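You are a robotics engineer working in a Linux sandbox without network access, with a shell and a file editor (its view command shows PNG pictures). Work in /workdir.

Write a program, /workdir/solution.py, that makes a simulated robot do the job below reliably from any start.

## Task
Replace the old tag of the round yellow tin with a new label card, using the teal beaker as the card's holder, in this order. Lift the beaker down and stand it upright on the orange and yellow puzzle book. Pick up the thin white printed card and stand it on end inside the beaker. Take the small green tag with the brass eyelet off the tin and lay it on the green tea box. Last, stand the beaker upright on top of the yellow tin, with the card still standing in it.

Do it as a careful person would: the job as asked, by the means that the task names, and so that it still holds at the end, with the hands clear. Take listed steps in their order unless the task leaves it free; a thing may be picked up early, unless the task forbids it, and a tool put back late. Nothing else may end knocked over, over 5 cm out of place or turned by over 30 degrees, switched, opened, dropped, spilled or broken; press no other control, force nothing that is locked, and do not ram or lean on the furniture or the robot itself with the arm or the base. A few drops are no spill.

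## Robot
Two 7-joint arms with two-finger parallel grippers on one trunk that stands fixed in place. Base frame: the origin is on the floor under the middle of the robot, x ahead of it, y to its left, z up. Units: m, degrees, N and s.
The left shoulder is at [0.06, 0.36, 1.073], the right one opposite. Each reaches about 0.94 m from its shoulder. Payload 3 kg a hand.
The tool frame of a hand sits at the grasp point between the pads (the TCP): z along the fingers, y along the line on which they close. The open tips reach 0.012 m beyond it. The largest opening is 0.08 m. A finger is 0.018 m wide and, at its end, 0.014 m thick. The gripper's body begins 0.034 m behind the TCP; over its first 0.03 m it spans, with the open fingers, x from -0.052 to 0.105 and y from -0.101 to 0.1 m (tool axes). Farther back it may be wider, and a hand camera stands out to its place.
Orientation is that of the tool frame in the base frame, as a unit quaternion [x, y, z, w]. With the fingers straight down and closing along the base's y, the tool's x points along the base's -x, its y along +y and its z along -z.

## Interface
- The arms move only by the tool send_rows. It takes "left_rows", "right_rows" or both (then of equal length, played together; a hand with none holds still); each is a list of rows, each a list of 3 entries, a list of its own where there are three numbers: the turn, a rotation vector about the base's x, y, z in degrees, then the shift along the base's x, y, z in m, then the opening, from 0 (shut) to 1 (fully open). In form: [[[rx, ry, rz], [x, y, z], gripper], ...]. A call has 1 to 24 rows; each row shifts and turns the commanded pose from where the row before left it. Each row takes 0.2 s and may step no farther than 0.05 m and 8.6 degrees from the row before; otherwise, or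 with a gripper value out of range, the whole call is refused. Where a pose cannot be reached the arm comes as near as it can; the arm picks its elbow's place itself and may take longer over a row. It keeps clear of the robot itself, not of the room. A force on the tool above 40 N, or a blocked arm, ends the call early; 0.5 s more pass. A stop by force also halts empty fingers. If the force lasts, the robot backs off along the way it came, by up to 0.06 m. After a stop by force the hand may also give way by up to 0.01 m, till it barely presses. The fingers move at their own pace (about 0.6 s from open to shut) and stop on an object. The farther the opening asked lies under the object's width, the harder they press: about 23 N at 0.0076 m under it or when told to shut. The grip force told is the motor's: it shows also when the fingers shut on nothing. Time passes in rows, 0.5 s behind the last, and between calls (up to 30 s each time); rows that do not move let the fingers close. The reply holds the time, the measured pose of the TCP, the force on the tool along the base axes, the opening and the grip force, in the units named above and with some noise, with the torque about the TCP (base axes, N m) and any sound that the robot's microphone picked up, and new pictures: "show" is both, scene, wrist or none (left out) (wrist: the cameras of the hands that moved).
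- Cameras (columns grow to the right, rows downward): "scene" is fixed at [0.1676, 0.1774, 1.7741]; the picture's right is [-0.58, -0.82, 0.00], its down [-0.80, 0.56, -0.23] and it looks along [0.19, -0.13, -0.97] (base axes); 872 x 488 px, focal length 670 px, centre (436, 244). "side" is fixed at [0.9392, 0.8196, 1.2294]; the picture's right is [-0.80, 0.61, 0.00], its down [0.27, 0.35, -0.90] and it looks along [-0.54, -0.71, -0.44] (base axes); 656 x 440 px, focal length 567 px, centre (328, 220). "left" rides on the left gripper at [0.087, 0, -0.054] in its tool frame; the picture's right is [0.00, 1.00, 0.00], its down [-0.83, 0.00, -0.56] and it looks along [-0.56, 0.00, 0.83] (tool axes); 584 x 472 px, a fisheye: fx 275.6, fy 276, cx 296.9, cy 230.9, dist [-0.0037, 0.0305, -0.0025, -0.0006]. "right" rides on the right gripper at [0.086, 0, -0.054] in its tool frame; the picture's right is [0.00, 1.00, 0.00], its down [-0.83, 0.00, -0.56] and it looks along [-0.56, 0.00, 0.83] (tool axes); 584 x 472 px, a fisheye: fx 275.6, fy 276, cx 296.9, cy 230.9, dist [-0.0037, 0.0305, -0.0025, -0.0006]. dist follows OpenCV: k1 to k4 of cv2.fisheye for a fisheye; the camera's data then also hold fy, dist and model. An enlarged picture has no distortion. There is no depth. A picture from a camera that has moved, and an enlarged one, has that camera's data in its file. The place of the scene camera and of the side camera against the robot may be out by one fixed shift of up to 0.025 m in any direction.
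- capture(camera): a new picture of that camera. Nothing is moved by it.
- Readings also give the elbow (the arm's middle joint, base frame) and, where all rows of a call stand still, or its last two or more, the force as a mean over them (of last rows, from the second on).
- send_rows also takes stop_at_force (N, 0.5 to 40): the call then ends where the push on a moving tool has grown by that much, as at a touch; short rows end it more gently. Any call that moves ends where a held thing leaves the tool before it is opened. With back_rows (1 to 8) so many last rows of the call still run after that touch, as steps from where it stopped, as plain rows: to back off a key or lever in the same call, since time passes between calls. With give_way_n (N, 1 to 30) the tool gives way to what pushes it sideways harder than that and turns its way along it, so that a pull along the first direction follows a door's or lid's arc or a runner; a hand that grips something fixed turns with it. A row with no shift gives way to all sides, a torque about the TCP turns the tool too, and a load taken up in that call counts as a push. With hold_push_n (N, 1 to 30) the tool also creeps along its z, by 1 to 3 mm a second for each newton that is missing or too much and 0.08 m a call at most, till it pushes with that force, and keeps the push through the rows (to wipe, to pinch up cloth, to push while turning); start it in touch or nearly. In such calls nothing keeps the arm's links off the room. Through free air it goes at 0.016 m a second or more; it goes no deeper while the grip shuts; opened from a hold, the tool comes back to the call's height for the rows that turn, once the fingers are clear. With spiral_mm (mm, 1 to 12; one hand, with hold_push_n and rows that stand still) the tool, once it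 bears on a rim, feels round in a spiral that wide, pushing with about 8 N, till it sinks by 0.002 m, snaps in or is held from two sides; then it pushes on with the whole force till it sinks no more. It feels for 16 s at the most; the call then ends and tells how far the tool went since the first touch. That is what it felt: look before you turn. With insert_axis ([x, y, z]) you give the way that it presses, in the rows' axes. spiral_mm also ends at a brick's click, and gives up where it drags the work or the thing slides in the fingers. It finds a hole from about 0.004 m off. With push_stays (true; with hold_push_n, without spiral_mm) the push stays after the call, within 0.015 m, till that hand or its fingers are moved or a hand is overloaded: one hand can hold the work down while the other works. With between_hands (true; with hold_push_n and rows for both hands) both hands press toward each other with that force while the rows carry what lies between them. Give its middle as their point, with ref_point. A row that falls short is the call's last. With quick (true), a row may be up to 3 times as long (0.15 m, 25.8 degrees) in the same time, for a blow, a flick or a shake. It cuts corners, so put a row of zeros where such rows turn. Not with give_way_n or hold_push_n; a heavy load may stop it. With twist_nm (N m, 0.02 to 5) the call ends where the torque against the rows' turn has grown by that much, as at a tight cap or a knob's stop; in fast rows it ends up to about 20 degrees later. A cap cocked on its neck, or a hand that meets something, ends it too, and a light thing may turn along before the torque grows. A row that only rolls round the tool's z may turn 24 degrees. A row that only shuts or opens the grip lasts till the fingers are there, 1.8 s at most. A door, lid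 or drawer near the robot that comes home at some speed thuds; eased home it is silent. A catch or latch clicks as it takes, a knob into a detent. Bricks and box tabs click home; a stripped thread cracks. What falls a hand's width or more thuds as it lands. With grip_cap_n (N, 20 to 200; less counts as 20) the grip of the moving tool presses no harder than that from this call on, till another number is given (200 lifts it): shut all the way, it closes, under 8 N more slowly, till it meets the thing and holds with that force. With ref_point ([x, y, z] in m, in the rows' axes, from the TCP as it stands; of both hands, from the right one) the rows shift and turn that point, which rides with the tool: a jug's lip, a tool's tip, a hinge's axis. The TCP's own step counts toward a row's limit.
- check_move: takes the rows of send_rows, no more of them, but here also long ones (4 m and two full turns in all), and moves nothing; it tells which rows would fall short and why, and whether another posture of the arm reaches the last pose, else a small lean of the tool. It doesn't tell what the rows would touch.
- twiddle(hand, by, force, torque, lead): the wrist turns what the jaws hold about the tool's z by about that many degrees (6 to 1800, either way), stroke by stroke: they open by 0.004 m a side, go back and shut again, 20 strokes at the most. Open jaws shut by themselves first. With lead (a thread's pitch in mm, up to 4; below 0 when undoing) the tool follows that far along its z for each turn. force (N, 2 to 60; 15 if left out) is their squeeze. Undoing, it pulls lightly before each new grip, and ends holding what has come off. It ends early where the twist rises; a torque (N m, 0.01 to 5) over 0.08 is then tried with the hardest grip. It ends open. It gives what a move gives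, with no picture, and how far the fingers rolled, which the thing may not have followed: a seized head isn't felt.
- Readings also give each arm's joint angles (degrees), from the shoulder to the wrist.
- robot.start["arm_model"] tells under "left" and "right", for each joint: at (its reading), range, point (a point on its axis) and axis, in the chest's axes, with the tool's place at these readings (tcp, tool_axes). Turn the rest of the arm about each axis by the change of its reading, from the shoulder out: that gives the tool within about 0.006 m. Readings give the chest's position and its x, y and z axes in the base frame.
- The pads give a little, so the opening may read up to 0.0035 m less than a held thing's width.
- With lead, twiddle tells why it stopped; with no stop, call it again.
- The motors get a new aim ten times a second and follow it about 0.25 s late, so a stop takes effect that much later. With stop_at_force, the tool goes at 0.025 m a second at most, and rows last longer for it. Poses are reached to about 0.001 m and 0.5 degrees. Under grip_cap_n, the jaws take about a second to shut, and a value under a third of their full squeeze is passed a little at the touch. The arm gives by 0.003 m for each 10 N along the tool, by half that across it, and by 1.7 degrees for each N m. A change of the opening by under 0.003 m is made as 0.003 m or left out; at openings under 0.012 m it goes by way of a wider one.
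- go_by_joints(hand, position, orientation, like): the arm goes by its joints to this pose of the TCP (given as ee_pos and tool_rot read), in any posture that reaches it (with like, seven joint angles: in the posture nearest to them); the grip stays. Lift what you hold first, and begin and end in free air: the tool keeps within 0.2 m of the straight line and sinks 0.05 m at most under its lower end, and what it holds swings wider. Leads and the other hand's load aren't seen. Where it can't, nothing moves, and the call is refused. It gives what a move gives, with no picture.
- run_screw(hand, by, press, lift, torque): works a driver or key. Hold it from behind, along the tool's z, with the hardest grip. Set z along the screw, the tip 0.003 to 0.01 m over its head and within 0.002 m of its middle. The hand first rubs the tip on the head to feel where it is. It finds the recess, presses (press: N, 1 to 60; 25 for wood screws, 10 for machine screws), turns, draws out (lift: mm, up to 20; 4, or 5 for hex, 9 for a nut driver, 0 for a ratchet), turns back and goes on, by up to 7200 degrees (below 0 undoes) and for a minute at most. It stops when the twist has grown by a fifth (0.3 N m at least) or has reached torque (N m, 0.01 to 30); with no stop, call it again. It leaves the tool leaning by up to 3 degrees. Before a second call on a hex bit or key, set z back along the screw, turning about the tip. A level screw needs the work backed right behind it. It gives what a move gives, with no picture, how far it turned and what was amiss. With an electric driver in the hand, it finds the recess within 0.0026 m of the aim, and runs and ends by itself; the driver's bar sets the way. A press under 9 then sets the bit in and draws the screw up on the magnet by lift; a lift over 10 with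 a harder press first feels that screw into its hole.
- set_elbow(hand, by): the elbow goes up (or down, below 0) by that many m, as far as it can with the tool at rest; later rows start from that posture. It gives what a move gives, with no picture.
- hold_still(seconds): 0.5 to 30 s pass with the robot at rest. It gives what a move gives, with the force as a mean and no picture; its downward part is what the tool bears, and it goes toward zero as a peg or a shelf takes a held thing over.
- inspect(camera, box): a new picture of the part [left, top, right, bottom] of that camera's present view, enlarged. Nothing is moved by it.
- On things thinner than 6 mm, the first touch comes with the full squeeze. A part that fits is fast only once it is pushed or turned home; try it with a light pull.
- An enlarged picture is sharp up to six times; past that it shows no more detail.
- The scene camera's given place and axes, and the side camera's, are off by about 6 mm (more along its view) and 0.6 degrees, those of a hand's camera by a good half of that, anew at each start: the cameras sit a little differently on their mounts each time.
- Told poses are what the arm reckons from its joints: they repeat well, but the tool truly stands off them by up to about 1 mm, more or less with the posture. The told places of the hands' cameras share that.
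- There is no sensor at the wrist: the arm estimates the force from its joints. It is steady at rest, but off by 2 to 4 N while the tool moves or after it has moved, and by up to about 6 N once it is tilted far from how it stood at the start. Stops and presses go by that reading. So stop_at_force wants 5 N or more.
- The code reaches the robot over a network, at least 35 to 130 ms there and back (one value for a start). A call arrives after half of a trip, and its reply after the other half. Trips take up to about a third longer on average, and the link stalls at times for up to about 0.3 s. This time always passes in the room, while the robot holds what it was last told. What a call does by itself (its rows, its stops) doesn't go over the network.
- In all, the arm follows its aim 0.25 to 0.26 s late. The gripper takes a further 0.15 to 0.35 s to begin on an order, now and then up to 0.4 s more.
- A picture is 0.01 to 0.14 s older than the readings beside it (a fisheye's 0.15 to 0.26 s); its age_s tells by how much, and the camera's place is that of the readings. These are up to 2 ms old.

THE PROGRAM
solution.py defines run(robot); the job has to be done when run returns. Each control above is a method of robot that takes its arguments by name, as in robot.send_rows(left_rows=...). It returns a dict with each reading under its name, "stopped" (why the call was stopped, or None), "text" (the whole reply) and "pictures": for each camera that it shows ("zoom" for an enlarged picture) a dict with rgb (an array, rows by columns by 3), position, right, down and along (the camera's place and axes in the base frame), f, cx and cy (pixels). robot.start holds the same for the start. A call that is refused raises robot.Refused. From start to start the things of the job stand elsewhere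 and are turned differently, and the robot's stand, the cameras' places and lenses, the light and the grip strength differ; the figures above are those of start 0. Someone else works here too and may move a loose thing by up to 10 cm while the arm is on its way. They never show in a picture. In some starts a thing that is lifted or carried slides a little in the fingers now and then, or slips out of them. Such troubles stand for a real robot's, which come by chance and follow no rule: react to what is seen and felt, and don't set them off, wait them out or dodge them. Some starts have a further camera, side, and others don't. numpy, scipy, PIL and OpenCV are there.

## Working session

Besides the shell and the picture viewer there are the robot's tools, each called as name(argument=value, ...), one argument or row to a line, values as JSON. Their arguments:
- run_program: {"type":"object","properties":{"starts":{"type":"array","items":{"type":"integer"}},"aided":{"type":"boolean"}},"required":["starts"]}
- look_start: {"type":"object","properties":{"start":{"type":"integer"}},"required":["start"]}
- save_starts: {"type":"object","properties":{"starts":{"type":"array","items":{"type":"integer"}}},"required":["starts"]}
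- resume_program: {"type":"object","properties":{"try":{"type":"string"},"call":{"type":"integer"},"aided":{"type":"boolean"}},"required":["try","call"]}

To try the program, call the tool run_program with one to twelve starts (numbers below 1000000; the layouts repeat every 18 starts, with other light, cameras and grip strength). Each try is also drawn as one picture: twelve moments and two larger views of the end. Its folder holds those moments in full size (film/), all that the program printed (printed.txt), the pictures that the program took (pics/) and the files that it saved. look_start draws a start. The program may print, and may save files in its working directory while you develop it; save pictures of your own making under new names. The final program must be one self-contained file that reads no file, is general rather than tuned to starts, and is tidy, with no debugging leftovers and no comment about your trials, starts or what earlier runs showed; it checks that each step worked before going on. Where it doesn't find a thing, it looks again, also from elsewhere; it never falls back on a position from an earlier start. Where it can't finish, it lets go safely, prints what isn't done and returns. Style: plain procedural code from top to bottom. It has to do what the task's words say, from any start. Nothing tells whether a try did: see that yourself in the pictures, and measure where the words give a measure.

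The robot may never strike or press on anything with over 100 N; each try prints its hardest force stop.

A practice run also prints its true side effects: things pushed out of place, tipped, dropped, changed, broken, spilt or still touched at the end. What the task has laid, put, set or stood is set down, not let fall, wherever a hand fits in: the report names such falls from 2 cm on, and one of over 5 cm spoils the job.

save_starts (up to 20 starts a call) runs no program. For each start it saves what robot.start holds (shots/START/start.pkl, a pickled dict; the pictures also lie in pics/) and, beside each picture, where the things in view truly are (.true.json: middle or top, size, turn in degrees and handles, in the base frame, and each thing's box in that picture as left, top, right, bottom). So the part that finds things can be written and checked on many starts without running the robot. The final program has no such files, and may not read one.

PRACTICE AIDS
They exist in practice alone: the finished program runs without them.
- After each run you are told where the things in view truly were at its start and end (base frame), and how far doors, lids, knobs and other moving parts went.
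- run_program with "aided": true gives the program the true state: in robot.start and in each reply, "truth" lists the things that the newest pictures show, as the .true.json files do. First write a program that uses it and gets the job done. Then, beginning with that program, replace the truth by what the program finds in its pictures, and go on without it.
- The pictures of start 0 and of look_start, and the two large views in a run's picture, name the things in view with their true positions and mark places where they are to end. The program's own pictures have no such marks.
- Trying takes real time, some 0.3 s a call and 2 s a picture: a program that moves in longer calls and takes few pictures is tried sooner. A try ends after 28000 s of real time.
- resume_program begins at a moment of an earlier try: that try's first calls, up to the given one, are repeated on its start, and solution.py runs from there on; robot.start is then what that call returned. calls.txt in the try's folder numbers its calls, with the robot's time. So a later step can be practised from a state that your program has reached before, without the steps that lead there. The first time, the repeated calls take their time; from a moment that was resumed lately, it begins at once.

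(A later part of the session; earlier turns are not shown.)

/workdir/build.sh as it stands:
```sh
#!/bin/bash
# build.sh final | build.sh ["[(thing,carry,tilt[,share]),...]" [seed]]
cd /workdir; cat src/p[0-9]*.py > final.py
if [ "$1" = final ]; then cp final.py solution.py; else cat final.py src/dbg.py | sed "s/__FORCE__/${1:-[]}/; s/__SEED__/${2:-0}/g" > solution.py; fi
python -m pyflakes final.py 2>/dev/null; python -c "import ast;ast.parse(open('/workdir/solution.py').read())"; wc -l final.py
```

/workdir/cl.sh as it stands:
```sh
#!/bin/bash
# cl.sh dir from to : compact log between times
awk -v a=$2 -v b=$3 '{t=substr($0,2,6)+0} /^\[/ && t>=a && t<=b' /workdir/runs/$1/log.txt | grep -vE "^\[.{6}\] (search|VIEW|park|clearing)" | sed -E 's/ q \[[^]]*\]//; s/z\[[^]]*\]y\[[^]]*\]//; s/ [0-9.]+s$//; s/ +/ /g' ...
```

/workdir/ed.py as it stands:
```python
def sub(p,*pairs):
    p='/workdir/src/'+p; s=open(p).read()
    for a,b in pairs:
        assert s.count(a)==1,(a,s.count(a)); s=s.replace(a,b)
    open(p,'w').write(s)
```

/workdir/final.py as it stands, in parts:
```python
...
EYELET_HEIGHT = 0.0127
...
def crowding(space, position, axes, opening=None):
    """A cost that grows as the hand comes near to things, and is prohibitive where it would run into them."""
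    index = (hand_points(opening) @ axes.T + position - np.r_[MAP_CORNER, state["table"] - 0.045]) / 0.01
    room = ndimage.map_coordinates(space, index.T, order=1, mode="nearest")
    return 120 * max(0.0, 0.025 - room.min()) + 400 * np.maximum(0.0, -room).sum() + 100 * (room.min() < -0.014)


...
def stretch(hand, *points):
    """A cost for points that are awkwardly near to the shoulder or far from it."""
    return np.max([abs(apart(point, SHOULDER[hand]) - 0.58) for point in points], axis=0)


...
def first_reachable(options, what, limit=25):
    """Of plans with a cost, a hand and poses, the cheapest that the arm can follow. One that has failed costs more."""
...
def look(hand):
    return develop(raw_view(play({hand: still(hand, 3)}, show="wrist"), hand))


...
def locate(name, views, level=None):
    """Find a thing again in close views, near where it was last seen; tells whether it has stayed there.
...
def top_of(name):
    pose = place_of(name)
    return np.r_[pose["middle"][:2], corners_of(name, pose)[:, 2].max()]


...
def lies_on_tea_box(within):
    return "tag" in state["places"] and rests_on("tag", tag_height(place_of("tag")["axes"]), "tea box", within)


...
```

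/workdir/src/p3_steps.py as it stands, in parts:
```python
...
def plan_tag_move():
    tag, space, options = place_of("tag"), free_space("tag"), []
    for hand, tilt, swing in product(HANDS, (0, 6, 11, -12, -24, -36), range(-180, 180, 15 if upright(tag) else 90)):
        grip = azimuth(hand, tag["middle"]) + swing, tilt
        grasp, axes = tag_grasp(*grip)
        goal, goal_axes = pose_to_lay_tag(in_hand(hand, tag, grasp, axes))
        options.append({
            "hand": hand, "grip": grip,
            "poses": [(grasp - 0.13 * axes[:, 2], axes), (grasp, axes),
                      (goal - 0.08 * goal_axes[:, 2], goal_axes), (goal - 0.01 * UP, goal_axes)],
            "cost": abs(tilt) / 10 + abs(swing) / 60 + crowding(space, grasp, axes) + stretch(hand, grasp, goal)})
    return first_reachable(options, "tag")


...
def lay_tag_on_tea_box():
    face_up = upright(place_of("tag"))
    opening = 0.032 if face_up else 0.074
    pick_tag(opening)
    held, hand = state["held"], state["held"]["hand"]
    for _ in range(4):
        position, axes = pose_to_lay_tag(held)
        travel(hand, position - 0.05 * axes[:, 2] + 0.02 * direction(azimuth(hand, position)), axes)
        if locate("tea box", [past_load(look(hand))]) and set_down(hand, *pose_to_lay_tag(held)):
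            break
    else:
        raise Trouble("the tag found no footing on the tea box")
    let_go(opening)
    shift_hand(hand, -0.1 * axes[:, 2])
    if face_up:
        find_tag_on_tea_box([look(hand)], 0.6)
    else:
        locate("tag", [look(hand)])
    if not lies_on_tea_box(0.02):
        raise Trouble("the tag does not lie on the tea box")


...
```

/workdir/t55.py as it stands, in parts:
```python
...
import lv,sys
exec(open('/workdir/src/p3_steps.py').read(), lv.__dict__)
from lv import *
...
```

```bash
cd /workdir && python - <<'E'
from ed import sub
sub('p3_steps.py',('''            "cost": abs(tilt) / 10 + abs(swing) / 60 + crowding(space, grasp, axes) + stretch(hand, grasp, goal)})
    return first_reachable(options, "tag")''','''            "cost": abs(tilt) / 10 + abs(swing) / 60 + 2 * (abs(swing) > 135)
            + crowding(space, grasp, axes) + stretch(hand, grasp, goal)})
    return first_reachable(options, "tag")'''))
E
./build.sh
```

```text
1524 final.py
```

resume_program(
  try="067_start137",
  call=88,
  aided=true,
)

```text
start 137: the program ran to its end; ended at 395 s after 86 calls; force stops 0; side effects: none; picture: runs/071_start137/film.png
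truly, at the start (base frame, m): picnic beaker middle [0.48, 0.345, 0.755], turned -90.0 degrees; puzzle book middle [0.373, -0.324, 0.634], turned -82.0 degrees; code card middle [0.53, 0.125, 0.76], turned -90.0 degrees; tarp tab with an open eyelet middle [0.745, 0.151, 0.687], turned -90.0 degrees; tea box middle [0.48, 0.345, 0.667], turned -90.0 degrees; mint tin middle [0.745, 0.151, 0.655], turned -90.0 degrees; fan rotor middle [0.821, -0.319, 0.996], turned to 0.0 degrees (shut 0.0, open 360.0); cordless fan middle [0.822, -0.313, 0.867], turned -98.0 degrees; speaker key middle [0.762, -0.065, 0.716], slid to -0.0 (shut 0.0, open 0.003); snack packet middle [0.456, -0.155, 0.64], turned -65.0 degrees; candles box middle [0.53, 0.125, 0.695], turned -90.0 degrees
truly, at the end (base frame, m): picnic beaker middle [0.747, 0.152, 0.73], turned -97.0 degrees; puzzle book middle [0.373, -0.324, 0.634], turned -82.0 degrees; code card middle [0.746, 0.151, 0.746], turned -89.0 degrees; tarp tab with an open eyelet middle [0.48, 0.345, 0.712], turned 0.0 degrees; tea box middle [0.48, 0.345, 0.667], turned -90.0 degrees; mint tin middle [0.745, 0.151, 0.655], turned -90.0 degrees
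truly, parts that move: fan rotor turns from 0 (shut) to 360 (open) degrees: 0 at the start, 0 to 0 on the way, 0 at the end; speaker key slides from 0 (shut) to 3 (open) mm: -0 at the start, -0 to -0 on the way, -0 at the end; fan speed key slides from 0 (shut) to 3 (open) mm: -0 at the start, -0 to -0 on the way, -0 at the end
Trouble: the tag does not lie on the tea box
```

```bash
cd /workdir && ./cl.sh 071_start137 0 400 200 | head -70; grep -n "search tag's back\|search eyelet" runs/071_start137/log.txt | cut -c1-120; echo; ./cl.sh 068_start137 0 400 200 | grep -nE "tag|set_down|PRINT" | head -30
```

```text
[ 206.4] survey 0 -> None table 0.6316 book [ 0.3722 -0.3247 0.6361] yaw -81.8 lean 0.0 s 0.82 | tin [0.7421 0.15 0.6566] yaw -0.8 lean 0.0 s 0.96 | tea box [0.4777 0.344 0.6691] yaw 89.7 lean 0.0 s 0
[ 206.4] first_reachable . tag -> plan left cost 5.48 (np.float64(-2.6484837082157733), -36) 
[ 237.4] set_grip left 0.074 -> 0.074 
[ 241.8] move left [0.6392 0.3015 0.7541] -> False at [0.6396 0.301 0.7536] F [3.2, 1.9, 1.3] o 0.074
[ 241.8] travel left [0.6392 0.3015 0.7541] -> None at [0.6396 0.301 0.7536] F [3.2, 1.9, 1.3] o 0.074
[ 242.9] locate tag . -> True [0.5731 0.3373 0.6472] yaw -28.2 lean 180.0 s 0.94 TRUE err [ 0.1 0.3 15.5]
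[ 244.4] move left [0.5913 0.3275 0.6815] -> False at [0.5909 0.3276 0.6817] F [3.0, 1.8, 1.9] o 0.074
[ 245.6] locate tag . -> True [0.5722 0.3378 0.6451] yaw -28.3 lean 180.0 s 0.95 TRUE err [-0.8 0.8 13.4]
[ 246.6] move left [0.5815 0.3328 0.6657] -> False at [0.5818 0.3329 0.6661] F [2.3, 1.2, 1.6] o 0.074
[ 249.1] move left [0.5722 0.3378 0.6511] {'step': 0.002, 'feel': 6} -> False at [0.5718 0.338 0.6501] F [3.0, 1.2, 1.4] o 0.074
[ 250.8] set_grip left 0 -> 0.0492 
[ 250.8] take_hold left tag -> None 
[ 252.0] move left [0.5718 0.3379 0.7465] -> False at [0.5712 0.3381 0.7464] F [1.8, 2.5, -1.3] o 0.0492
[ 253.5] travel left [0.5267 0.343 0.7665] -> None at [0.5269 0.3434 0.7673] F [3.7, 1.5, 0.9] o 0.0492
[ 254.7] locate tea box . -> True [0.4798 0.3453 0.6672] yaw 90.0 lean 0.0 s 0.94 TRUE err [-0.2 0.3 0.2]
[ 256.4] move left [0.4794 0.3452 0.7381] {'step': 0.012} -> False at [0.4794 0.3447 0.7377] F [3.5, 1.5, 1.5] o 0.0492
[ 260.6] move left [0.4794 0.3452 0.7241] {'step': 0.0008, 'feel': 6} -> False at [0.4808 0.3448 0.7253] F [2.5, 1.9, 9.3] o 0.0492
[ 260.6] set_down left [0.4794 0.3452 0.7241] -> True 
[ 262.1] set_grip left 0.074 -> 0.0744 
[ 262.1] let_go 0.074 -> None 
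[ 263.3] move left [0.5394 0.3445 0.8062] -> False at [0.5381 0.3443 0.8051] F [2.6, 1.7, 0.1] o 0.0744
[ 264.4] locate tag . -> True [0.4843 0.336 0.7514] yaw -89.9 lean 180.0 s 0.82 TRUE err [ 2.3 -9. 44.7]
[ 264.4] PRINT Trouble: the tag does not lie on the tea box
[ 265.9] set_grip left 0.08 -> 0.08 
[ 287.4] survey 1 -> None table 0.6316 book [ 0.3724 -0.3243 0.6361] yaw -81.8 lean 0.0 s 0.80 | tin [0.7424 0.1505 0.6566] yaw -0.6 lean 0.0 s 0.99 | tea box [0.4788 0.3444 0.6691] yaw 89.3 lean 0.0 
[ 287.4] first_reachable . tag -> plan left cost 0.16 (np.float64(-2.101983065638085), 0) 
[ 309.7] set_grip left 0.074 -> 0.074 
[ 313.4] move left [0.4802 0.3446 0.8526] -> False at [0.4806 0.3448 0.8531] F [0.0, 0.7, 0.0] o 0.074
[ 313.4] travel left [0.4802 0.3446 0.8526] -> None at [0.4806 0.3448 0.8531] F [0.0, 0.7, 0.0] o 0.074
[ 314.6] locate tag . -> True [0.4819 0.3455 0.7178] yaw 179.9 lean 180.0 s 0.96 TRUE err [-0.1 0.5 11.1]
[ 315.9] move left [0.4819 0.3455 0.7558] -> False at [0.4824 0.3457 0.7558] F [0.2, 0.9, 0.9] o 0.074
[ 317.1] locate tag . -> True [0.4817 0.3455 0.7183] yaw 179.9 lean 180.0 s 0.97 TRUE err [-0.3 0.5 11.6]
[ 318.1] move left [0.4817 0.3455 0.7393] -> False at [0.4823 0.3457 0.7398] F [1.1, 0.9, 0.9] o 0.074
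[ 320.6] move left [0.4817 0.3455 0.7213] {'step': 0.002, 'feel': 6} -> False at [0.4817 0.3453 0.7212] F [0.6, 1.3, 1.6] o 0.074
[ 322.3] set_grip left 0 -> 0.0488 
[ 322.3] take_hold left tag -> None 
[ 323.2] move left [0.4816 0.3453 0.7537] -> False at [0.481 0.3452 0.7533] F [0.6, 0.0, -1.0] o 0.0488
[ 324.0] travel left [0.4988 0.3438 0.7737] -> None at [0.4993 0.3445 0.7744] F [-0.3, 0.7, -0.8] o 0.0488
[ 325.2] locate tea box . -> True [0.4801 0.3456 0.6665] yaw 90.0 lean 0.0 s 1.00 TRUE err [ 0.1 0.6 -0.5]
[ 326.9] move left [0.48 0.3454 0.7351] {'step': 0.012} -> False at [0.4792 0.3457 0.7344] F [0.7, 0.8, 1.2] o 0.0488
[ 331.1] move left [0.48 0.3454 0.7211] {'step': 0.0008, 'feel': 6} -> False at [0.4799 0.3459 0.7225] F [0.3, 0.8, 5.3] o 0.0488
[ 331.1] set_down left [0.48 0.3454 0.7211] -> True 
[ 333.0] set_grip left 0.074 -> 0.074 
[ 333.0] let_go 0.074 -> None 
[ 334.2] move left [0.4801 0.3464 0.8225] -> False at [0.4794 0.3466 0.8208] F [1.1, 0.0, 0.4] o 0.074
[ 335.3] locate tag . -> True [0.4804 0.3461 0.7173] yaw -179.9 lean 180.0 s 0.96 TRUE err [ 0.4 1.1 10.6]
[ 339.1] first_reachable . beaker 25 -> plan left cost 0.17 (0, 20) 0 
[ 340.7] set_grip left 0.08 -> 0.08 
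[ 348.3] travel left [ 0.3736 -0.3266 0.8748] -> None at [ 0.3723 -0.3257 0.8742] F [-0.1, 1.9, -0.8] o 0.08
[ 349.5] locate beaker . 0.6896603406739528 -> True [ 0.3731 -0.3251 0.6897] yaw 0.2 lean 0.0 s 0.60 TRUE err [-0.9 1.9 1.7]
[ 350.9] move left [ 0.3731 -0.3251 0.7717] -> False at [ 0.3733 -0.3251 0.7728] F [-0.6, 0.4, 0.2] o 0.08
[ 352.0] locate beaker . 0.6896603406739528 -> True [ 0.3733 -0.3253 0.6897] yaw -1.9 lean 0.0 s 0.64 TRUE err [-0.7 1.7 1.7]
[ 353.0] move left [ 0.3733 -0.3253 0.7717] -> False at [ 0.3734 -0.3256 0.7724] F [-0.6, 0.6, -1.0] o 0.08
[ 355.9] move left [ 0.3733 -0.3253 0.7267] {'step': 0.004, 'feel': 8} -> False at [ 0.3737 -0.3257 0.7259] F [-0.9, 1.4, 0.1] o 0.08
[ 357.6] set_grip left 0 -> 0.0676 
[ 357.6] take_hold left beaker -> None 
[ 358.4] move left [ 0.3735 -0.3258 0.7511] -> False at [ 0.3733 -0.3256 0.7508] F [0.8, 0.6, -1.3] o 0.0676
[ 363.9] travel left [0.7429 0.1503 0.8181] -> None at [0.7427 0.1505 0.8182] F [-0.6, -0.6, -1.6] o 0.0676
[ 365.0] beaker_has_slid . tin -> False [0.7422 0.151 0.782 ] yaw 47.2 lean 0.1 s 0.00 TRUE err [-1.8 1. 2. ] true tilt 0
[ 365.0] locate tin . -> True [0.7457 0.1511 0.6542] yaw 0.1 lean 0.0 s 1.00 TRUE err [ 0.7 0.1 -0.8]
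[ 366.3] move left [0.7462 0.1509 0.8047] {'step': 0.012} -> False at [0.7466 0.1496 0.8046] F [0.3, 0.9, -0.4] o 0.0676
[ 366.3] STOP call 73 stopped in row 22 (left hand): touch l
[ 371.3] move left [0.7462 0.1509 0.7557] {'step': 0.002, 'feel': 6} -> True at [0.7465 0.1522 0.7683] F [-0.5, 0.0, 0.0] o 0.0676
[ 371.3] set_down left [0.7462 0.1509 0.7657] -> True 
[ 372.2] set_grip left 0.08 -> 0.0796 
[ 372.2] let_go 0.08 -> None 
[ 373.7] move left [0.7465 0.1522 0.9082] -> False at [0.7461 0.1519 0.908 ] F [-0.3, 0.3, -0.4] o 0.0796
[ 374.9] locate beaker . 0.7287404342445216 -> True [0.747 0.1523 0.7287] yaw 46.9 lean 0.0 s 0.96 TRUE err [-0. 0.3 -1.3]
[ 374.9] locate tin . 0.6542402971106549 -> True [0.7464 0.151 0.6542] yaw -0.4 lean 0.0 s 0.74 TRUE err [ 1.4 0. -0.8]
[ 374.9] locate beaker . 0.7287412775267652 -> True [0.747 0.1523 0.7287] yaw 46.8 lean 0.0 s 0.96 TRUE err [-0. 0.3 -1.3]
18:[ 206.4] search eyelet . .  -> None  0.0s
19:[ 206.4] search tag's back . . None . None  -> [0.5712 0.3364 0.6429] yaw 152.9 lean 180.0 s 0.83  TRUE err [-1.8 -0.
28:[ 242.9] search tag's back . . None {'last': {'axes': array([[-8.89905605e-01,  4.56144725e-01,  6.13001547e-05],
34:[ 245.6] search tag's back . . None {'last': {'axes': array([[ 8.81162474e-01, -4.72813594e-01,  2.26900140e-05],
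56:[ 264.4] search tag's back . . None {'last': {'axes': array([[ 9.99983434e-01,  3.11384726e-04, -5.74762469e-03],
77:[ 287.4] search eyelet . .  -> None  0.0s
78:[ 287.4] search tag's back . . None . None  -> [0.4802 0.3446 0.7196] yaw -0.5 lean 180.0 s 0.84  TRUE err [-1.8 -0.4
87:[ 314.6] search tag's back . . None {'last': {'axes': array([[ 9.99961264e-01, -8.80053112e-03, -1.43812431e-04],
93:[ 317.1] search tag's back . . None {'last': {'axes': array([[-9.99998705e-01,  1.60906960e-03,  3.78848252e-05],
115:[ 335.3] search tag's back . . None {'last': {'axes': array([[-9.99999925e-01, -3.85929490e-04,  3.70848482e-05],
186:[ 394.9] search eyelet . .  -> None  0.0s

2:[ 206.2] first_reachable . tag -> plan left cost 5.56 (np.float64(-2.612615018432641), -36) 
6:[ 242.7] locate tag . -> True [0.573 0.3373 0.6469] yaw -28.2 lean 180.0 s 0.94 TRUE err [-0. 0.3 15.2]
8:[ 245.4] locate tag . -> True [0.5724 0.3379 0.6453] yaw -28.2 lean 180.0 s 0.95 TRUE err [-0.6 0.9 13.6]
12:[ 252.0] take_hold left tag -> None 
18:[ 262.3] set_down left [0.4794 0.3451 0.722 ] -> True 
22:[ 265.8] locate tag . -> True [0.4815 0.3449 0.7219] yaw -179.7 lean 180.0 s 0.79 TRUE err [-0.5 -0.1 15.2]
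40:[ 302.4] set_down left [0.7451 0.1501 0.767 ] -> True 
```

```bash
cd /workdir && python - <<'E'
from ed import sub
sub('p3_steps.py',('''        locate("tag", [look(hand)])
    if not lies_on_tea_box(0.02):''','''        locate("tag", [look(hand)], top_of("tea box")[2] + EYELET_HEIGHT)
    if not lies_on_tea_box(0.02):'''))
E
cat src/p1_see.py
```

```text
# ---------------------------------------------------------------- pictures

def project(view, points):
    local = (points - view["eye"]) @ view["axes"].T
    radius = np.hypot(local[..., 0], local[..., 1]) + 1e-9
    angle = np.arctan2(radius, local[..., 2])
    bent = angle * np.polyval([*view["dist"][::-1], 1.0], angle ** 2)
    return local[..., :2] * (bent / radius)[..., None] * view["focal"] + view["centre"]


def sample(image, pixels):
    """Values of an image at pixels of any array shape; zero outside."""
    flat = pixels.reshape(-1, 2).astype(np.float32)
    padded = np.pad(flat, ((0, -len(flat) % 256), (0, 0))).reshape(-1, 256, 2)
    values = cv2.remap(image, padded, None, cv2.INTER_LINEAR).reshape(-1, *image.shape[2:])
    return values[:len(flat)].reshape(pixels.shape[:-1] + image.shape[2:])


def ramp(value, zero, one):
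    return np.clip((value - zero) / (one - zero), 0, 1)


def chroma(rgb):
    """Log ratios of red to green and of green to blue, and the log brightness."""
    red, green, blue = np.moveaxis(np.log(cv2.GaussianBlur(rgb.astype(np.float32), (0, 0), 0.8) + 5), 2, 0)
    return red - green, green - blue, green


def colour_cast(views):
    """The camera's cast, judged by the wood of the table."""
    warm, gold, light = np.concatenate([chroma(view["rgb"]) for view in views], axis=1)
    wood = (abs(warm - 0.3) < 0.2) & (abs(gold - 0.36) < 0.24) & (light > 4.5)
    if wood.mean() < 0.03:
        return 0.0, 0.0
    return float(np.median(warm[wood])) - 0.27, float(np.median(gold[wood])) - 0.34


def bare_wood(like_wood, light):
    """Of the wood-coloured pixels, the large smooth stretches that are no darker than their surroundings."""
    blurred = [cv2.GaussianBlur(each.astype(np.float32), (0, 0), 25) for each in (light * like_wood, like_wood)]
    smooth = cv2.morphologyEx(light, cv2.MORPH_GRADIENT, np.ones((3, 3))) < 0.16
    mask = like_wood & smooth & (light > blurred[0] / (blurred[1] + 1e-4) - 0.28)
    labels = ndimage.label(ndimage.binary_opening(mask, np.ones((5, 5))))[0]
    return (labels > 0) & (np.bincount(labels.ravel())[labels] > 1200)


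def develop(view):
    """Apply the camera's calibration, and rate every pixel for each colour."""
    camera = state["cameras"][view["hand"]]
    view["axes"] = camera["turn"].T @ view["told axes"]
    view["eye"] = view["told eye"] + camera["shift"] @ view["told axes"]
    warm, gold, light = chroma(view["rgb"])
    warm, gold = warm - camera["cast"][0], gold - camera["cast"][1]
    off_wood = gold - 1.3 * warm
    rows, columns = np.indices(light.shape)
    free = (np.hypot(columns - view["centre"][0], rows - view["centre"][1]) < 305) & (rows > 4) & (rows < 315)
    colours = {
        "green": ramp(off_wood, 0.06, 0.18) * ramp(warm, 0.16, 0.06) * ramp(gold, -0.12, -0.05)
        * ramp(light, 2.9, 3.3) * ramp(light, 5.2, 5.0),
        "yellow": ramp(off_wood, 0.1, 0.28) * ramp(warm, 0.04, 0.12) * ramp(light, 4.1, 4.4),
        "brass": ramp(gold, 0.4, 0.6) * ramp(off_wood, 0.0, 0.2) * ramp(warm, -0.04, 0.08),
        "orange": ramp(off_wood, -0.14, -0.26) * ramp(light + warm, 4.7, 5.0),
        "white": ramp(np.hypot(warm, gold), 0.24, 0.14) * ramp(light, 4.7, 5.1),
        "wood": bare_wood((abs(off_wood - 0.02) < 0.13) & (warm > 0.16) & (light > 4.2) & free, light),
        "free": free,
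    }
    colours["deep green"] = colours["green"] * ramp(warm, -0.03, -0.15)
    colours["dull green"] = colours["green"] * ramp(warm, 0.0, -0.08) * ramp(warm, -0.3, -0.24)
    view["colours"] = {name: value.astype(np.float32) for name, value in colours.items()}
    view["linear"] = (view["rgb"].astype(np.float32) / 255) ** 2.2
    return view


def raw_view(reply, hand):
    picture = reply["pictures"][hand]
    left, _, right = np.linalg.svd(np.array([picture[axis] for axis in ("right", "down", "along")], float))
    return {
        "hand": hand, "rgb": picture["rgb"], "told axes": left @ right, "told eye": np.array(picture["position"], float),
        "focal": np.array([picture["f"], picture["fy"]]), "centre": np.array([picture["cx"], picture["cy"]]) - 0.5,
        "dist": np.array(picture["dist"], float),
        "tcp": np.array(reply[hand + "_ee_pos"]), "tool": Rotation.from_quat(reply[hand + "_tool_rot"]).as_matrix(),
    }


# Edges of an open finger in tool axes (mm): two ends, and whether it is known which side is lighter.
FINGER_EDGES = [
    ((8.5, 49.4, 9), (8.5, 49.4, -4), True), ((6.5, 48.5, -5.5), (-7.5, 48.5, -5.5), True),
    ((8.5, 54.6, -4), (8.5, 54.6, 9), False), ((8.5, 66.3, -20.5), (8.5, 57, -6.5), False),
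    ((8.5, 67, -30), (8.5, 67, -23), False), ((8.5, 54, 10.3), (8.5, 42, 10.3), False),
    ((8.5, 5, -32.6), (8.5, 38, -32.6), False),
]


def camera_shift(views):
    """How far a hand camera sits off its told place, judged by where it sees its own open fingers."""
    view = {**views[0], "eye": views[0]["told eye"]}
    grey = np.mean([np.log(each["rgb"].mean(axis=2) + 20) for each in views], axis=0).astype(np.float32)
    first, last, signed = (np.array(column) for column in zip(*FINGER_EDGES))
    points = np.linspace(first, last, 8).reshape(-1, 3) / 1000
    ways = np.tile(last - first, (8, 1)) / 1e5
    points = (np.vstack([points, points * [1, -1, 1]]) + [0, 0.0005, 0]) @ view["tool"].T + view["tcp"]
    ways = np.vstack([ways, ways * [-1, 1, -1]]) @ view["tool"].T
    normals = unit(project(view, points + ways) - project(view, points))[:, ::-1] * [1, -1]
    best = np.zeros(3)
    for step, blur in ((0.0018, 3.0), (0.0004, 1.5), (0.0001, 1.0)):
        smooth = cv2.GaussianBlur(grey, (0, 0), blur)
        slope = np.dstack([cv2.Sobel(smooth, -1, 1, 0), cv2.Sobel(smooth, -1, 0, 1)]) * blur * 0.47
        shifts = best + np.mgrid[-8:9, -8:9, -8:9].reshape(3, -1).T * step
        pixels = project(view, points - (shifts @ view["told axes"])[:, None])
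        edge = np.tanh((sample(slope, pixels) * normals).sum(axis=2))
        best = shifts[np.where(np.tile(signed, 16), 2 * edge, abs(edge)).mean(axis=1).argmax()]
    return best


# ---------------------------------------------------------------- finding things in pictures

def outline(view, corners, count):
    """Evenly spread points on the outline of a convex body, and the way outward at each."""
    sight = corners - view["eye"]
    ahead = unit(sight.mean(axis=0))
    across = unit(np.cross(ahead, view["axes"][1] + 0.01))
    flat = np.stack([sight @ across, sight @ np.cross(ahead, across)], axis=1) / np.maximum(sight @ ahead, 0.01)[:, None]
    first = cv2.convexHull((flat * 1000).astype(np.float32), returnPoints=False).ravel()
    last = np.roll(first, -1)
    lengths = np.linalg.norm(flat[last] - flat[first], axis=1)
    marks = (np.arange(count) + 0.5) * lengths.sum() / count
    side = np.searchsorted(lengths.cumsum(), marks)
    ways = (corners[last] - corners[first])[side]
    points = corners[last[side]] - ways * ((lengths.cumsum()[side] - marks) / lengths[side])[:, None]
    outward = unit(np.cross(points - view["eye"], ways))
    return points, outward * np.sign(((points - corners.mean(axis=0)) * outward).sum())


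def likeness(name, views, axes, middles, margin):
    """For each middle, 0 to 1: does the thing's colour lie just inside its outline there, and not just outside?"""
    scores = []
    for corners, colour in PARTS[name]:
        total, seen = 0.0, 0.0
        for view in views:
            points, outward = outline(view, corners @ axes.T + middles[0], 28)
            gap = max(margin, 2.2 * np.linalg.norm(middles[0] - view["eye"]) / view["focal"][0])
            pairs = np.stack([points - gap * outward, points + gap * outward])
            pixels = project(view, pairs + (middles - middles[0])[:, None, None])
            inside, outside = np.moveaxis(sample(view["colours"][colour], pixels), 1, 0)
            free = sample(view["colours"]["free"], pixels[:, 1])
            total = total + (inside * (1 - 0.7 * outside) * free).mean(axis=1)
            seen = seen + free.mean(axis=1)
        scores.append(total / np.maximum(seen, 0.6 * len(views)))
    return np.prod(scores, axis=0) ** (1 / len(scores))


def edge_offsets(view, colour, pixels, normals, reach):
    """Along each normal: how far off the border of the colour lies (pixels), and how clear it is."""
    steps = np.arange(-reach - 4, reach + 5)
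    profile = sample(view["colours"][colour], pixels[:, None] + steps[:, None] * normals[:, None])
    drop = ndimage.correlate1d(profile, np.array([1, 1, 1, 0.5, 0, -0.5, -1, -1, -1]) / 3.5)[:, 4:-4]
    best = (drop * (1 - 0.4 * (steps[4:-4] / reach) ** 2)).argmax(axis=1)
    offsets = steps[4:-4][best].astype(float)
    for _ in range(2):
        line = sample(view["linear"], pixels[:, None] + (offsets[:, None] + np.arange(-3, 4))[..., None] * normals[:, None])
        jump = line[:, :1] - line[:, -1:]
        share = ((line[:, 1:-1] - line[:, -1:]) * jump).sum(axis=2) / ((jump ** 2).sum(axis=2) + 1e-8)
        offsets += np.clip(share, 0, 1).sum(axis=1) - 2.5
    visible = np.linalg.norm(line[:, 0] ** 0.45 - line[:, -1] ** 0.45, axis=1)
    free = sample(view["colours"]["free"], pixels + (offsets[:, None] + 3) * normals)
    return offsets, ramp(drop[np.arange(len(best)), best], 0.25, 0.6) * ramp(visible, 0.03, 0.1) * free


def fit(name, views, axes, middle, keep_level=False, hanging=False):
    """Shift a pose, and turn it about the vertical, till the outline lies on the edges.

    A beaker that has fallen, or that hangs in the fingers, may lean too.
    """
    fallen = name == "beaker" and not keep_level and middle[2] < state["table"] + 0.085
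    sway = 10 if fallen or hanging else 0.3
    stiffness = np.diag(1 / np.array([*np.radians([sway, sway, 20]), 0.02, 0.02, 1e-5 if keep_level else 0.02]) ** 2)
    change = np.zeros(6)
    for span in (0.014, 0.01, 0.007, 0.004, 0.002, 0.002):
        slopes, offsets, weights, scales = [], [], [], []
        for view in views:
            pixel_size = np.linalg.norm(middle - view["eye"]) / view["focal"][0]
            for corners, colour in PARTS[name]:
                points, outward = outline(view, corners @ axes.T + middle, 70)
                pixels = project(view, points)
                normals = (project(view, points + 1e-4 * outward) - pixels) / 1e-4
                gain = np.linalg.norm(normals, axis=1)
                reach = int(max(3, span / pixel_size))
                offset, clear = edge_offsets(view, colour, pixels, normals / gain[:, None], reach)
                slopes.append(np.hstack([np.cross(points - middle, outward), outward]))
                offsets.append(offset / gain)
                weights.append(0.1 * clear / (pixel_size ** 2 + 0.0003 ** 2))
                scales.append(reach / gain / 3.5)
        slopes, offsets, weights, scales = (np.concatenate(each) for each in (slopes, offsets, weights, scales))
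        step = np.zeros(6)
        for _ in range(6):
            trust = weights / (1 + ((offsets - slopes @ step) / scales) ** 2) ** 2
            step = np.linalg.solve(slopes.T @ (slopes * trust[:, None]) + stiffness,
                                   slopes.T @ (trust * offsets) - stiffness @ change)
        change += step
        axes, middle = Rotation.from_rotvec(step[:3]).as_matrix() @ axes, middle + step[3:]
    return {"axes": axes, "middle": middle, "score": likeness(name, views, axes, middle[None], 0.002)[0]}


def search(name, views, box, turns=None, taken=(), last=None):
    """The best fitting pose of a thing with its middle in the box and outside the taken spheres, or None.

    A box without height fixes the thing's level. Of poses that fit about as well, one near the last known wins.
    """
    grid = np.stack(np.meshgrid(*(np.arange(low, high + 0.005, 0.01) for low, high in box.T), indexing="ij"), axis=-1)
    corners, colour = PARTS[name][0]
    total, seen = 0.0, 0.0
    for view in views:
        pixels = project(view, grid + corners[:, 2].mean() * UP)
        free = sample(view["colours"]["free"], pixels)
        total, seen = total + free * sample(view["colours"][colour], pixels), seen + free
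    coloured = total > 0.55 * np.maximum(seen, 0.6 * len(views))
    spots = grid[ndimage.binary_dilation(coloured, iterations=2)]
    for middle, radius in taken:
        spots = spots[np.linalg.norm(spots - middle, axis=1) > radius]
    groups = np.unique(np.floor(spots / 0.06), axis=0, return_inverse=True)[1].ravel()
    guesses = []
    for group in np.unique(groups):
        middles = spots[groups == group]
        middles = middles[np.argsort(np.linalg.norm(middles - middles.mean(axis=0), axis=1))]
        for axes in turns or TURNS[name]:
            scores = likeness(name, views, axes, middles, 0.006)
            guesses.append((scores.max(), axes, middles[scores.argmax()]))
    guesses.sort(key=lambda guess: -guess[0])
    guesses = guesses[:6] + ([(0, last["axes"], np.clip(last["middle"], *box))] if last else [])
    poses = [fit(name, views, axes, middle, box[0, 2] == box[1, 2]) for _, axes, middle in guesses]
    worth = [pose["score"] + 0.1 * bool(last and apart(pose["middle"], last["middle"]) < 0.02) for pose in poses]
    return poses[np.argmax(worth)] if poses else None


def camera_turns(views, landmarks):
    """How each hand camera sits askew: the turns that make all views agree on where the landmarks are."""
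    sights = []
    for (number, (name, pose)), view in product(enumerate(landmarks.items()), views):
        seen = fit(name, [view], pose["axes"], pose["middle"])
        if seen["score"] > 0.6:
            sights.append((view, number, unit(seen["middle"] - view["eye"]) @ view["axes"].T))

    def misses(unknown):
        turns, middles = dict(zip(HANDS, Rotation.from_rotvec(unknown[:6].reshape(2, 3)))), unknown[6:].reshape(-1, 3)
        return np.concatenate([unknown[:6] / 0.006] + [
            (turns[view["hand"]].apply(sight) - unit(middles[number] - view["eye"]) @ view["axes"].T) / 0.0007
            for view, number, sight in sights])

    first = np.concatenate([np.zeros(6)] + [pose["middle"] for pose in landmarks.values()])
    best = optimize.least_squares(misses, first, loss="soft_l1", x_scale=0.01).x
    return dict(zip(HANDS, Rotation.from_rotvec(best[:6].reshape(2, 3)).as_matrix()))


def contrast(view, points, outward):
    """Log colour just inside these points of an outline, less that just outside."""
    gap = 1.6 * np.linalg.norm(points - view["eye"], axis=-1, keepdims=True) / view["focal"][0]
    inside, outside = (np.log(sample(view["linear"], project(view, points + side * gap * outward)) + 0.004)
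                       for side in (-1, 1))
    return inside - outside


def card_in_fingers(view, tcp, tool):
    """The pose in tool axes of a card pinched by another hand, from its three free edges."""
    sides = [[0.0275, 0, z] for z in np.linspace(-0.015, 0.04, 12)]
    points = np.vstack([sides, np.multiply(sides, [-1, 1, 1]), [[x, 0, 0.0425] for x in np.linspace(-0.025, 0.025, 16)]])
    outward = np.repeat([[1, 0, 0], [-1, 0, 0], [0, 0, 1]], [12, 12, 16], axis=0)
    best = np.array([0.0, 0.03, 0.0])
    for steps in ((0.002, 0.002, 2.5), (0.0004, 0.0004, 0.4)):
        tries = best + np.mgrid[-10:11, -13:14, -12:13].reshape(3, -1).T * steps
        axes = turn("y", tries[:, 2:])
        middles = tries[:, :1] * [1, 0, 0] + tries[:, 1:2] * [0, 0, 1]
        seen = contrast(view, (points @ axes.transpose(0, 2, 1) + middles[:, None]) @ tool.T + tcp,
                        outward @ axes.transpose(0, 2, 1) @ tool.T)
        scores = np.tanh(np.linalg.norm(seen, axis=2) / 2).mean(axis=1) + 0.3 * np.tanh(seen.mean(axis=2)).mean(axis=1)
        best = tries[scores.argmax()]
    return {"axes": axes[scores.argmax()], "middle": middles[scores.argmax()], "score": scores.max()}


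def card_top_edge(views, beaker):
    """The upper edge of a card standing in the beaker: a light line against the dark inside."""
    yaw, offset, height = np.mgrid[0:180:3, -0.018:0.0181:0.001, -0.012:0.015:0.0015].reshape(3, -1, 1)
    along = np.hstack([np.cos(np.radians(yaw)), np.sin(np.radians(yaw)), 0 * yaw])
    across = np.cross(UP, along)
    middles = beaker["middle"] + (0.05 + height) * UP + offset * across
    points = middles[:, None] + np.linspace(-0.019, 0.019, 12)[:, None] * along[:, None]
    scores = 0.0
    for view in views:
        red = np.log(view["linear"][..., 0] + 0.004)
        aside = unit(np.cross(points - view["eye"], along[:, None])) * 0.003
        line, before, behind = (sample(red, project(view, points + side * aside)) for side in (0, -1, 1))
        ridge = 2 * line - np.minimum(before, behind) - np.maximum(line, np.maximum(before, behind))
        scores = scores + np.percentile(ridge, 20, axis=1)
    best = scores.argmax()
    return {"middle": middles[best], "yaw": yaw[best, 0], "score": scores[best] / len(views)}


def table_edge(view, point, outward):
    """Where the table ends, straight outward from a point near its edge."""
    steps = np.arange(-0.03, 0.2, 0.001)
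    across = np.r_[point[:2], state["table"]] + np.linspace(-0.07, 0.07, 29)[:, None] * np.cross(UP, outward)
    wood = sample(view["colours"]["wood"], project(view, across + steps[:, None, None] * outward)).mean(axis=1) > 0.2
    if not wood.any():
        raise Trouble("the table's edge is not to be seen")
    return point + (steps[wood].max() + 0.003) * outward


# ---------------------------------------------------------------- what stands on the table

def cells(points):
    """Indices of the map's cells under these points."""
    index = np.round((points[..., :2] - MAP_CORNER) / 0.01).astype(int)
    return tuple(np.moveaxis(np.clip(index, 0, np.subtract(MAP_SIZE, 1)), -1, 0))


def corners_of(name, pose):
    return np.vstack([corners for corners, _ in PARTS[name]]) @ pose["axes"].T + pose["middle"]


def footprint(corners, margin=0):
    mask = np.zeros(MAP_SIZE, np.uint8)
    cv2.fillConvexPoly(mask, cv2.convexHull(np.stack(cells(corners)[::-1], axis=1).astype(np.int32)), 1)
    return ndimage.maximum_filter(mask, 2 * margin + 1) > 0


def silhouette(view, corners):
    mask = np.zeros(view["rgb"].shape[:2], np.uint8)
    return cv2.fillConvexPoly(mask, cv2.convexHull(project(view, corners).astype(np.int32)), 1) > 0


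def ground(view, book):
    """Where the picture shows the bare table, or the book that lies flat on it."""
    colours, patch = view["colours"], np.ones((5, 5))
    mask = colours["wood"] > 0
    if book:
        cover = ndimage.binary_closing(np.maximum(colours["yellow"], colours["orange"]) > 0.5, patch)
        mask = ndimage.binary_closing(mask | cover & silhouette(view, corners_of("book", book)), patch)
    return mask * colours["free"]


def carve(views, table, book):
    """A height map, and where the table is: space is free wherever some view sees the ground through it."""
    grid = MAP_GRID[:, :, None] + (table + 0.01 * np.arange(23))[:, None] * UP
    free = sum(sample(ground(view, book), project(view, grid)) for view in views) > 0.5
    heights = table + 0.01 * np.cumprod(~free, axis=2).sum(axis=2)
    top = footprint(cv2.boxPoints(cv2.minAreaRect(grid[free[..., 0], 0, :2].astype(np.float32))))
    heights[~ndimage.binary_erosion(top, iterations=2) & (ndimage.minimum_filter(heights, 5) <= table)] = table
    heights[~top] = table
    heights[MAP_GRID[..., 0] < ROBOT_DECK[0]] = ROBOT_DECK[1]
    return heights, top
```

```bash
cd /workdir && ./build.sh final && cp solution.py solution_run072.py && rm -rf src_run072 && cp -r src src_run072 && grep -nE "truth|open\(|pickle|_log|development|run 0|start [0-9]" solution.py
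```

```text
1524 final.py
```

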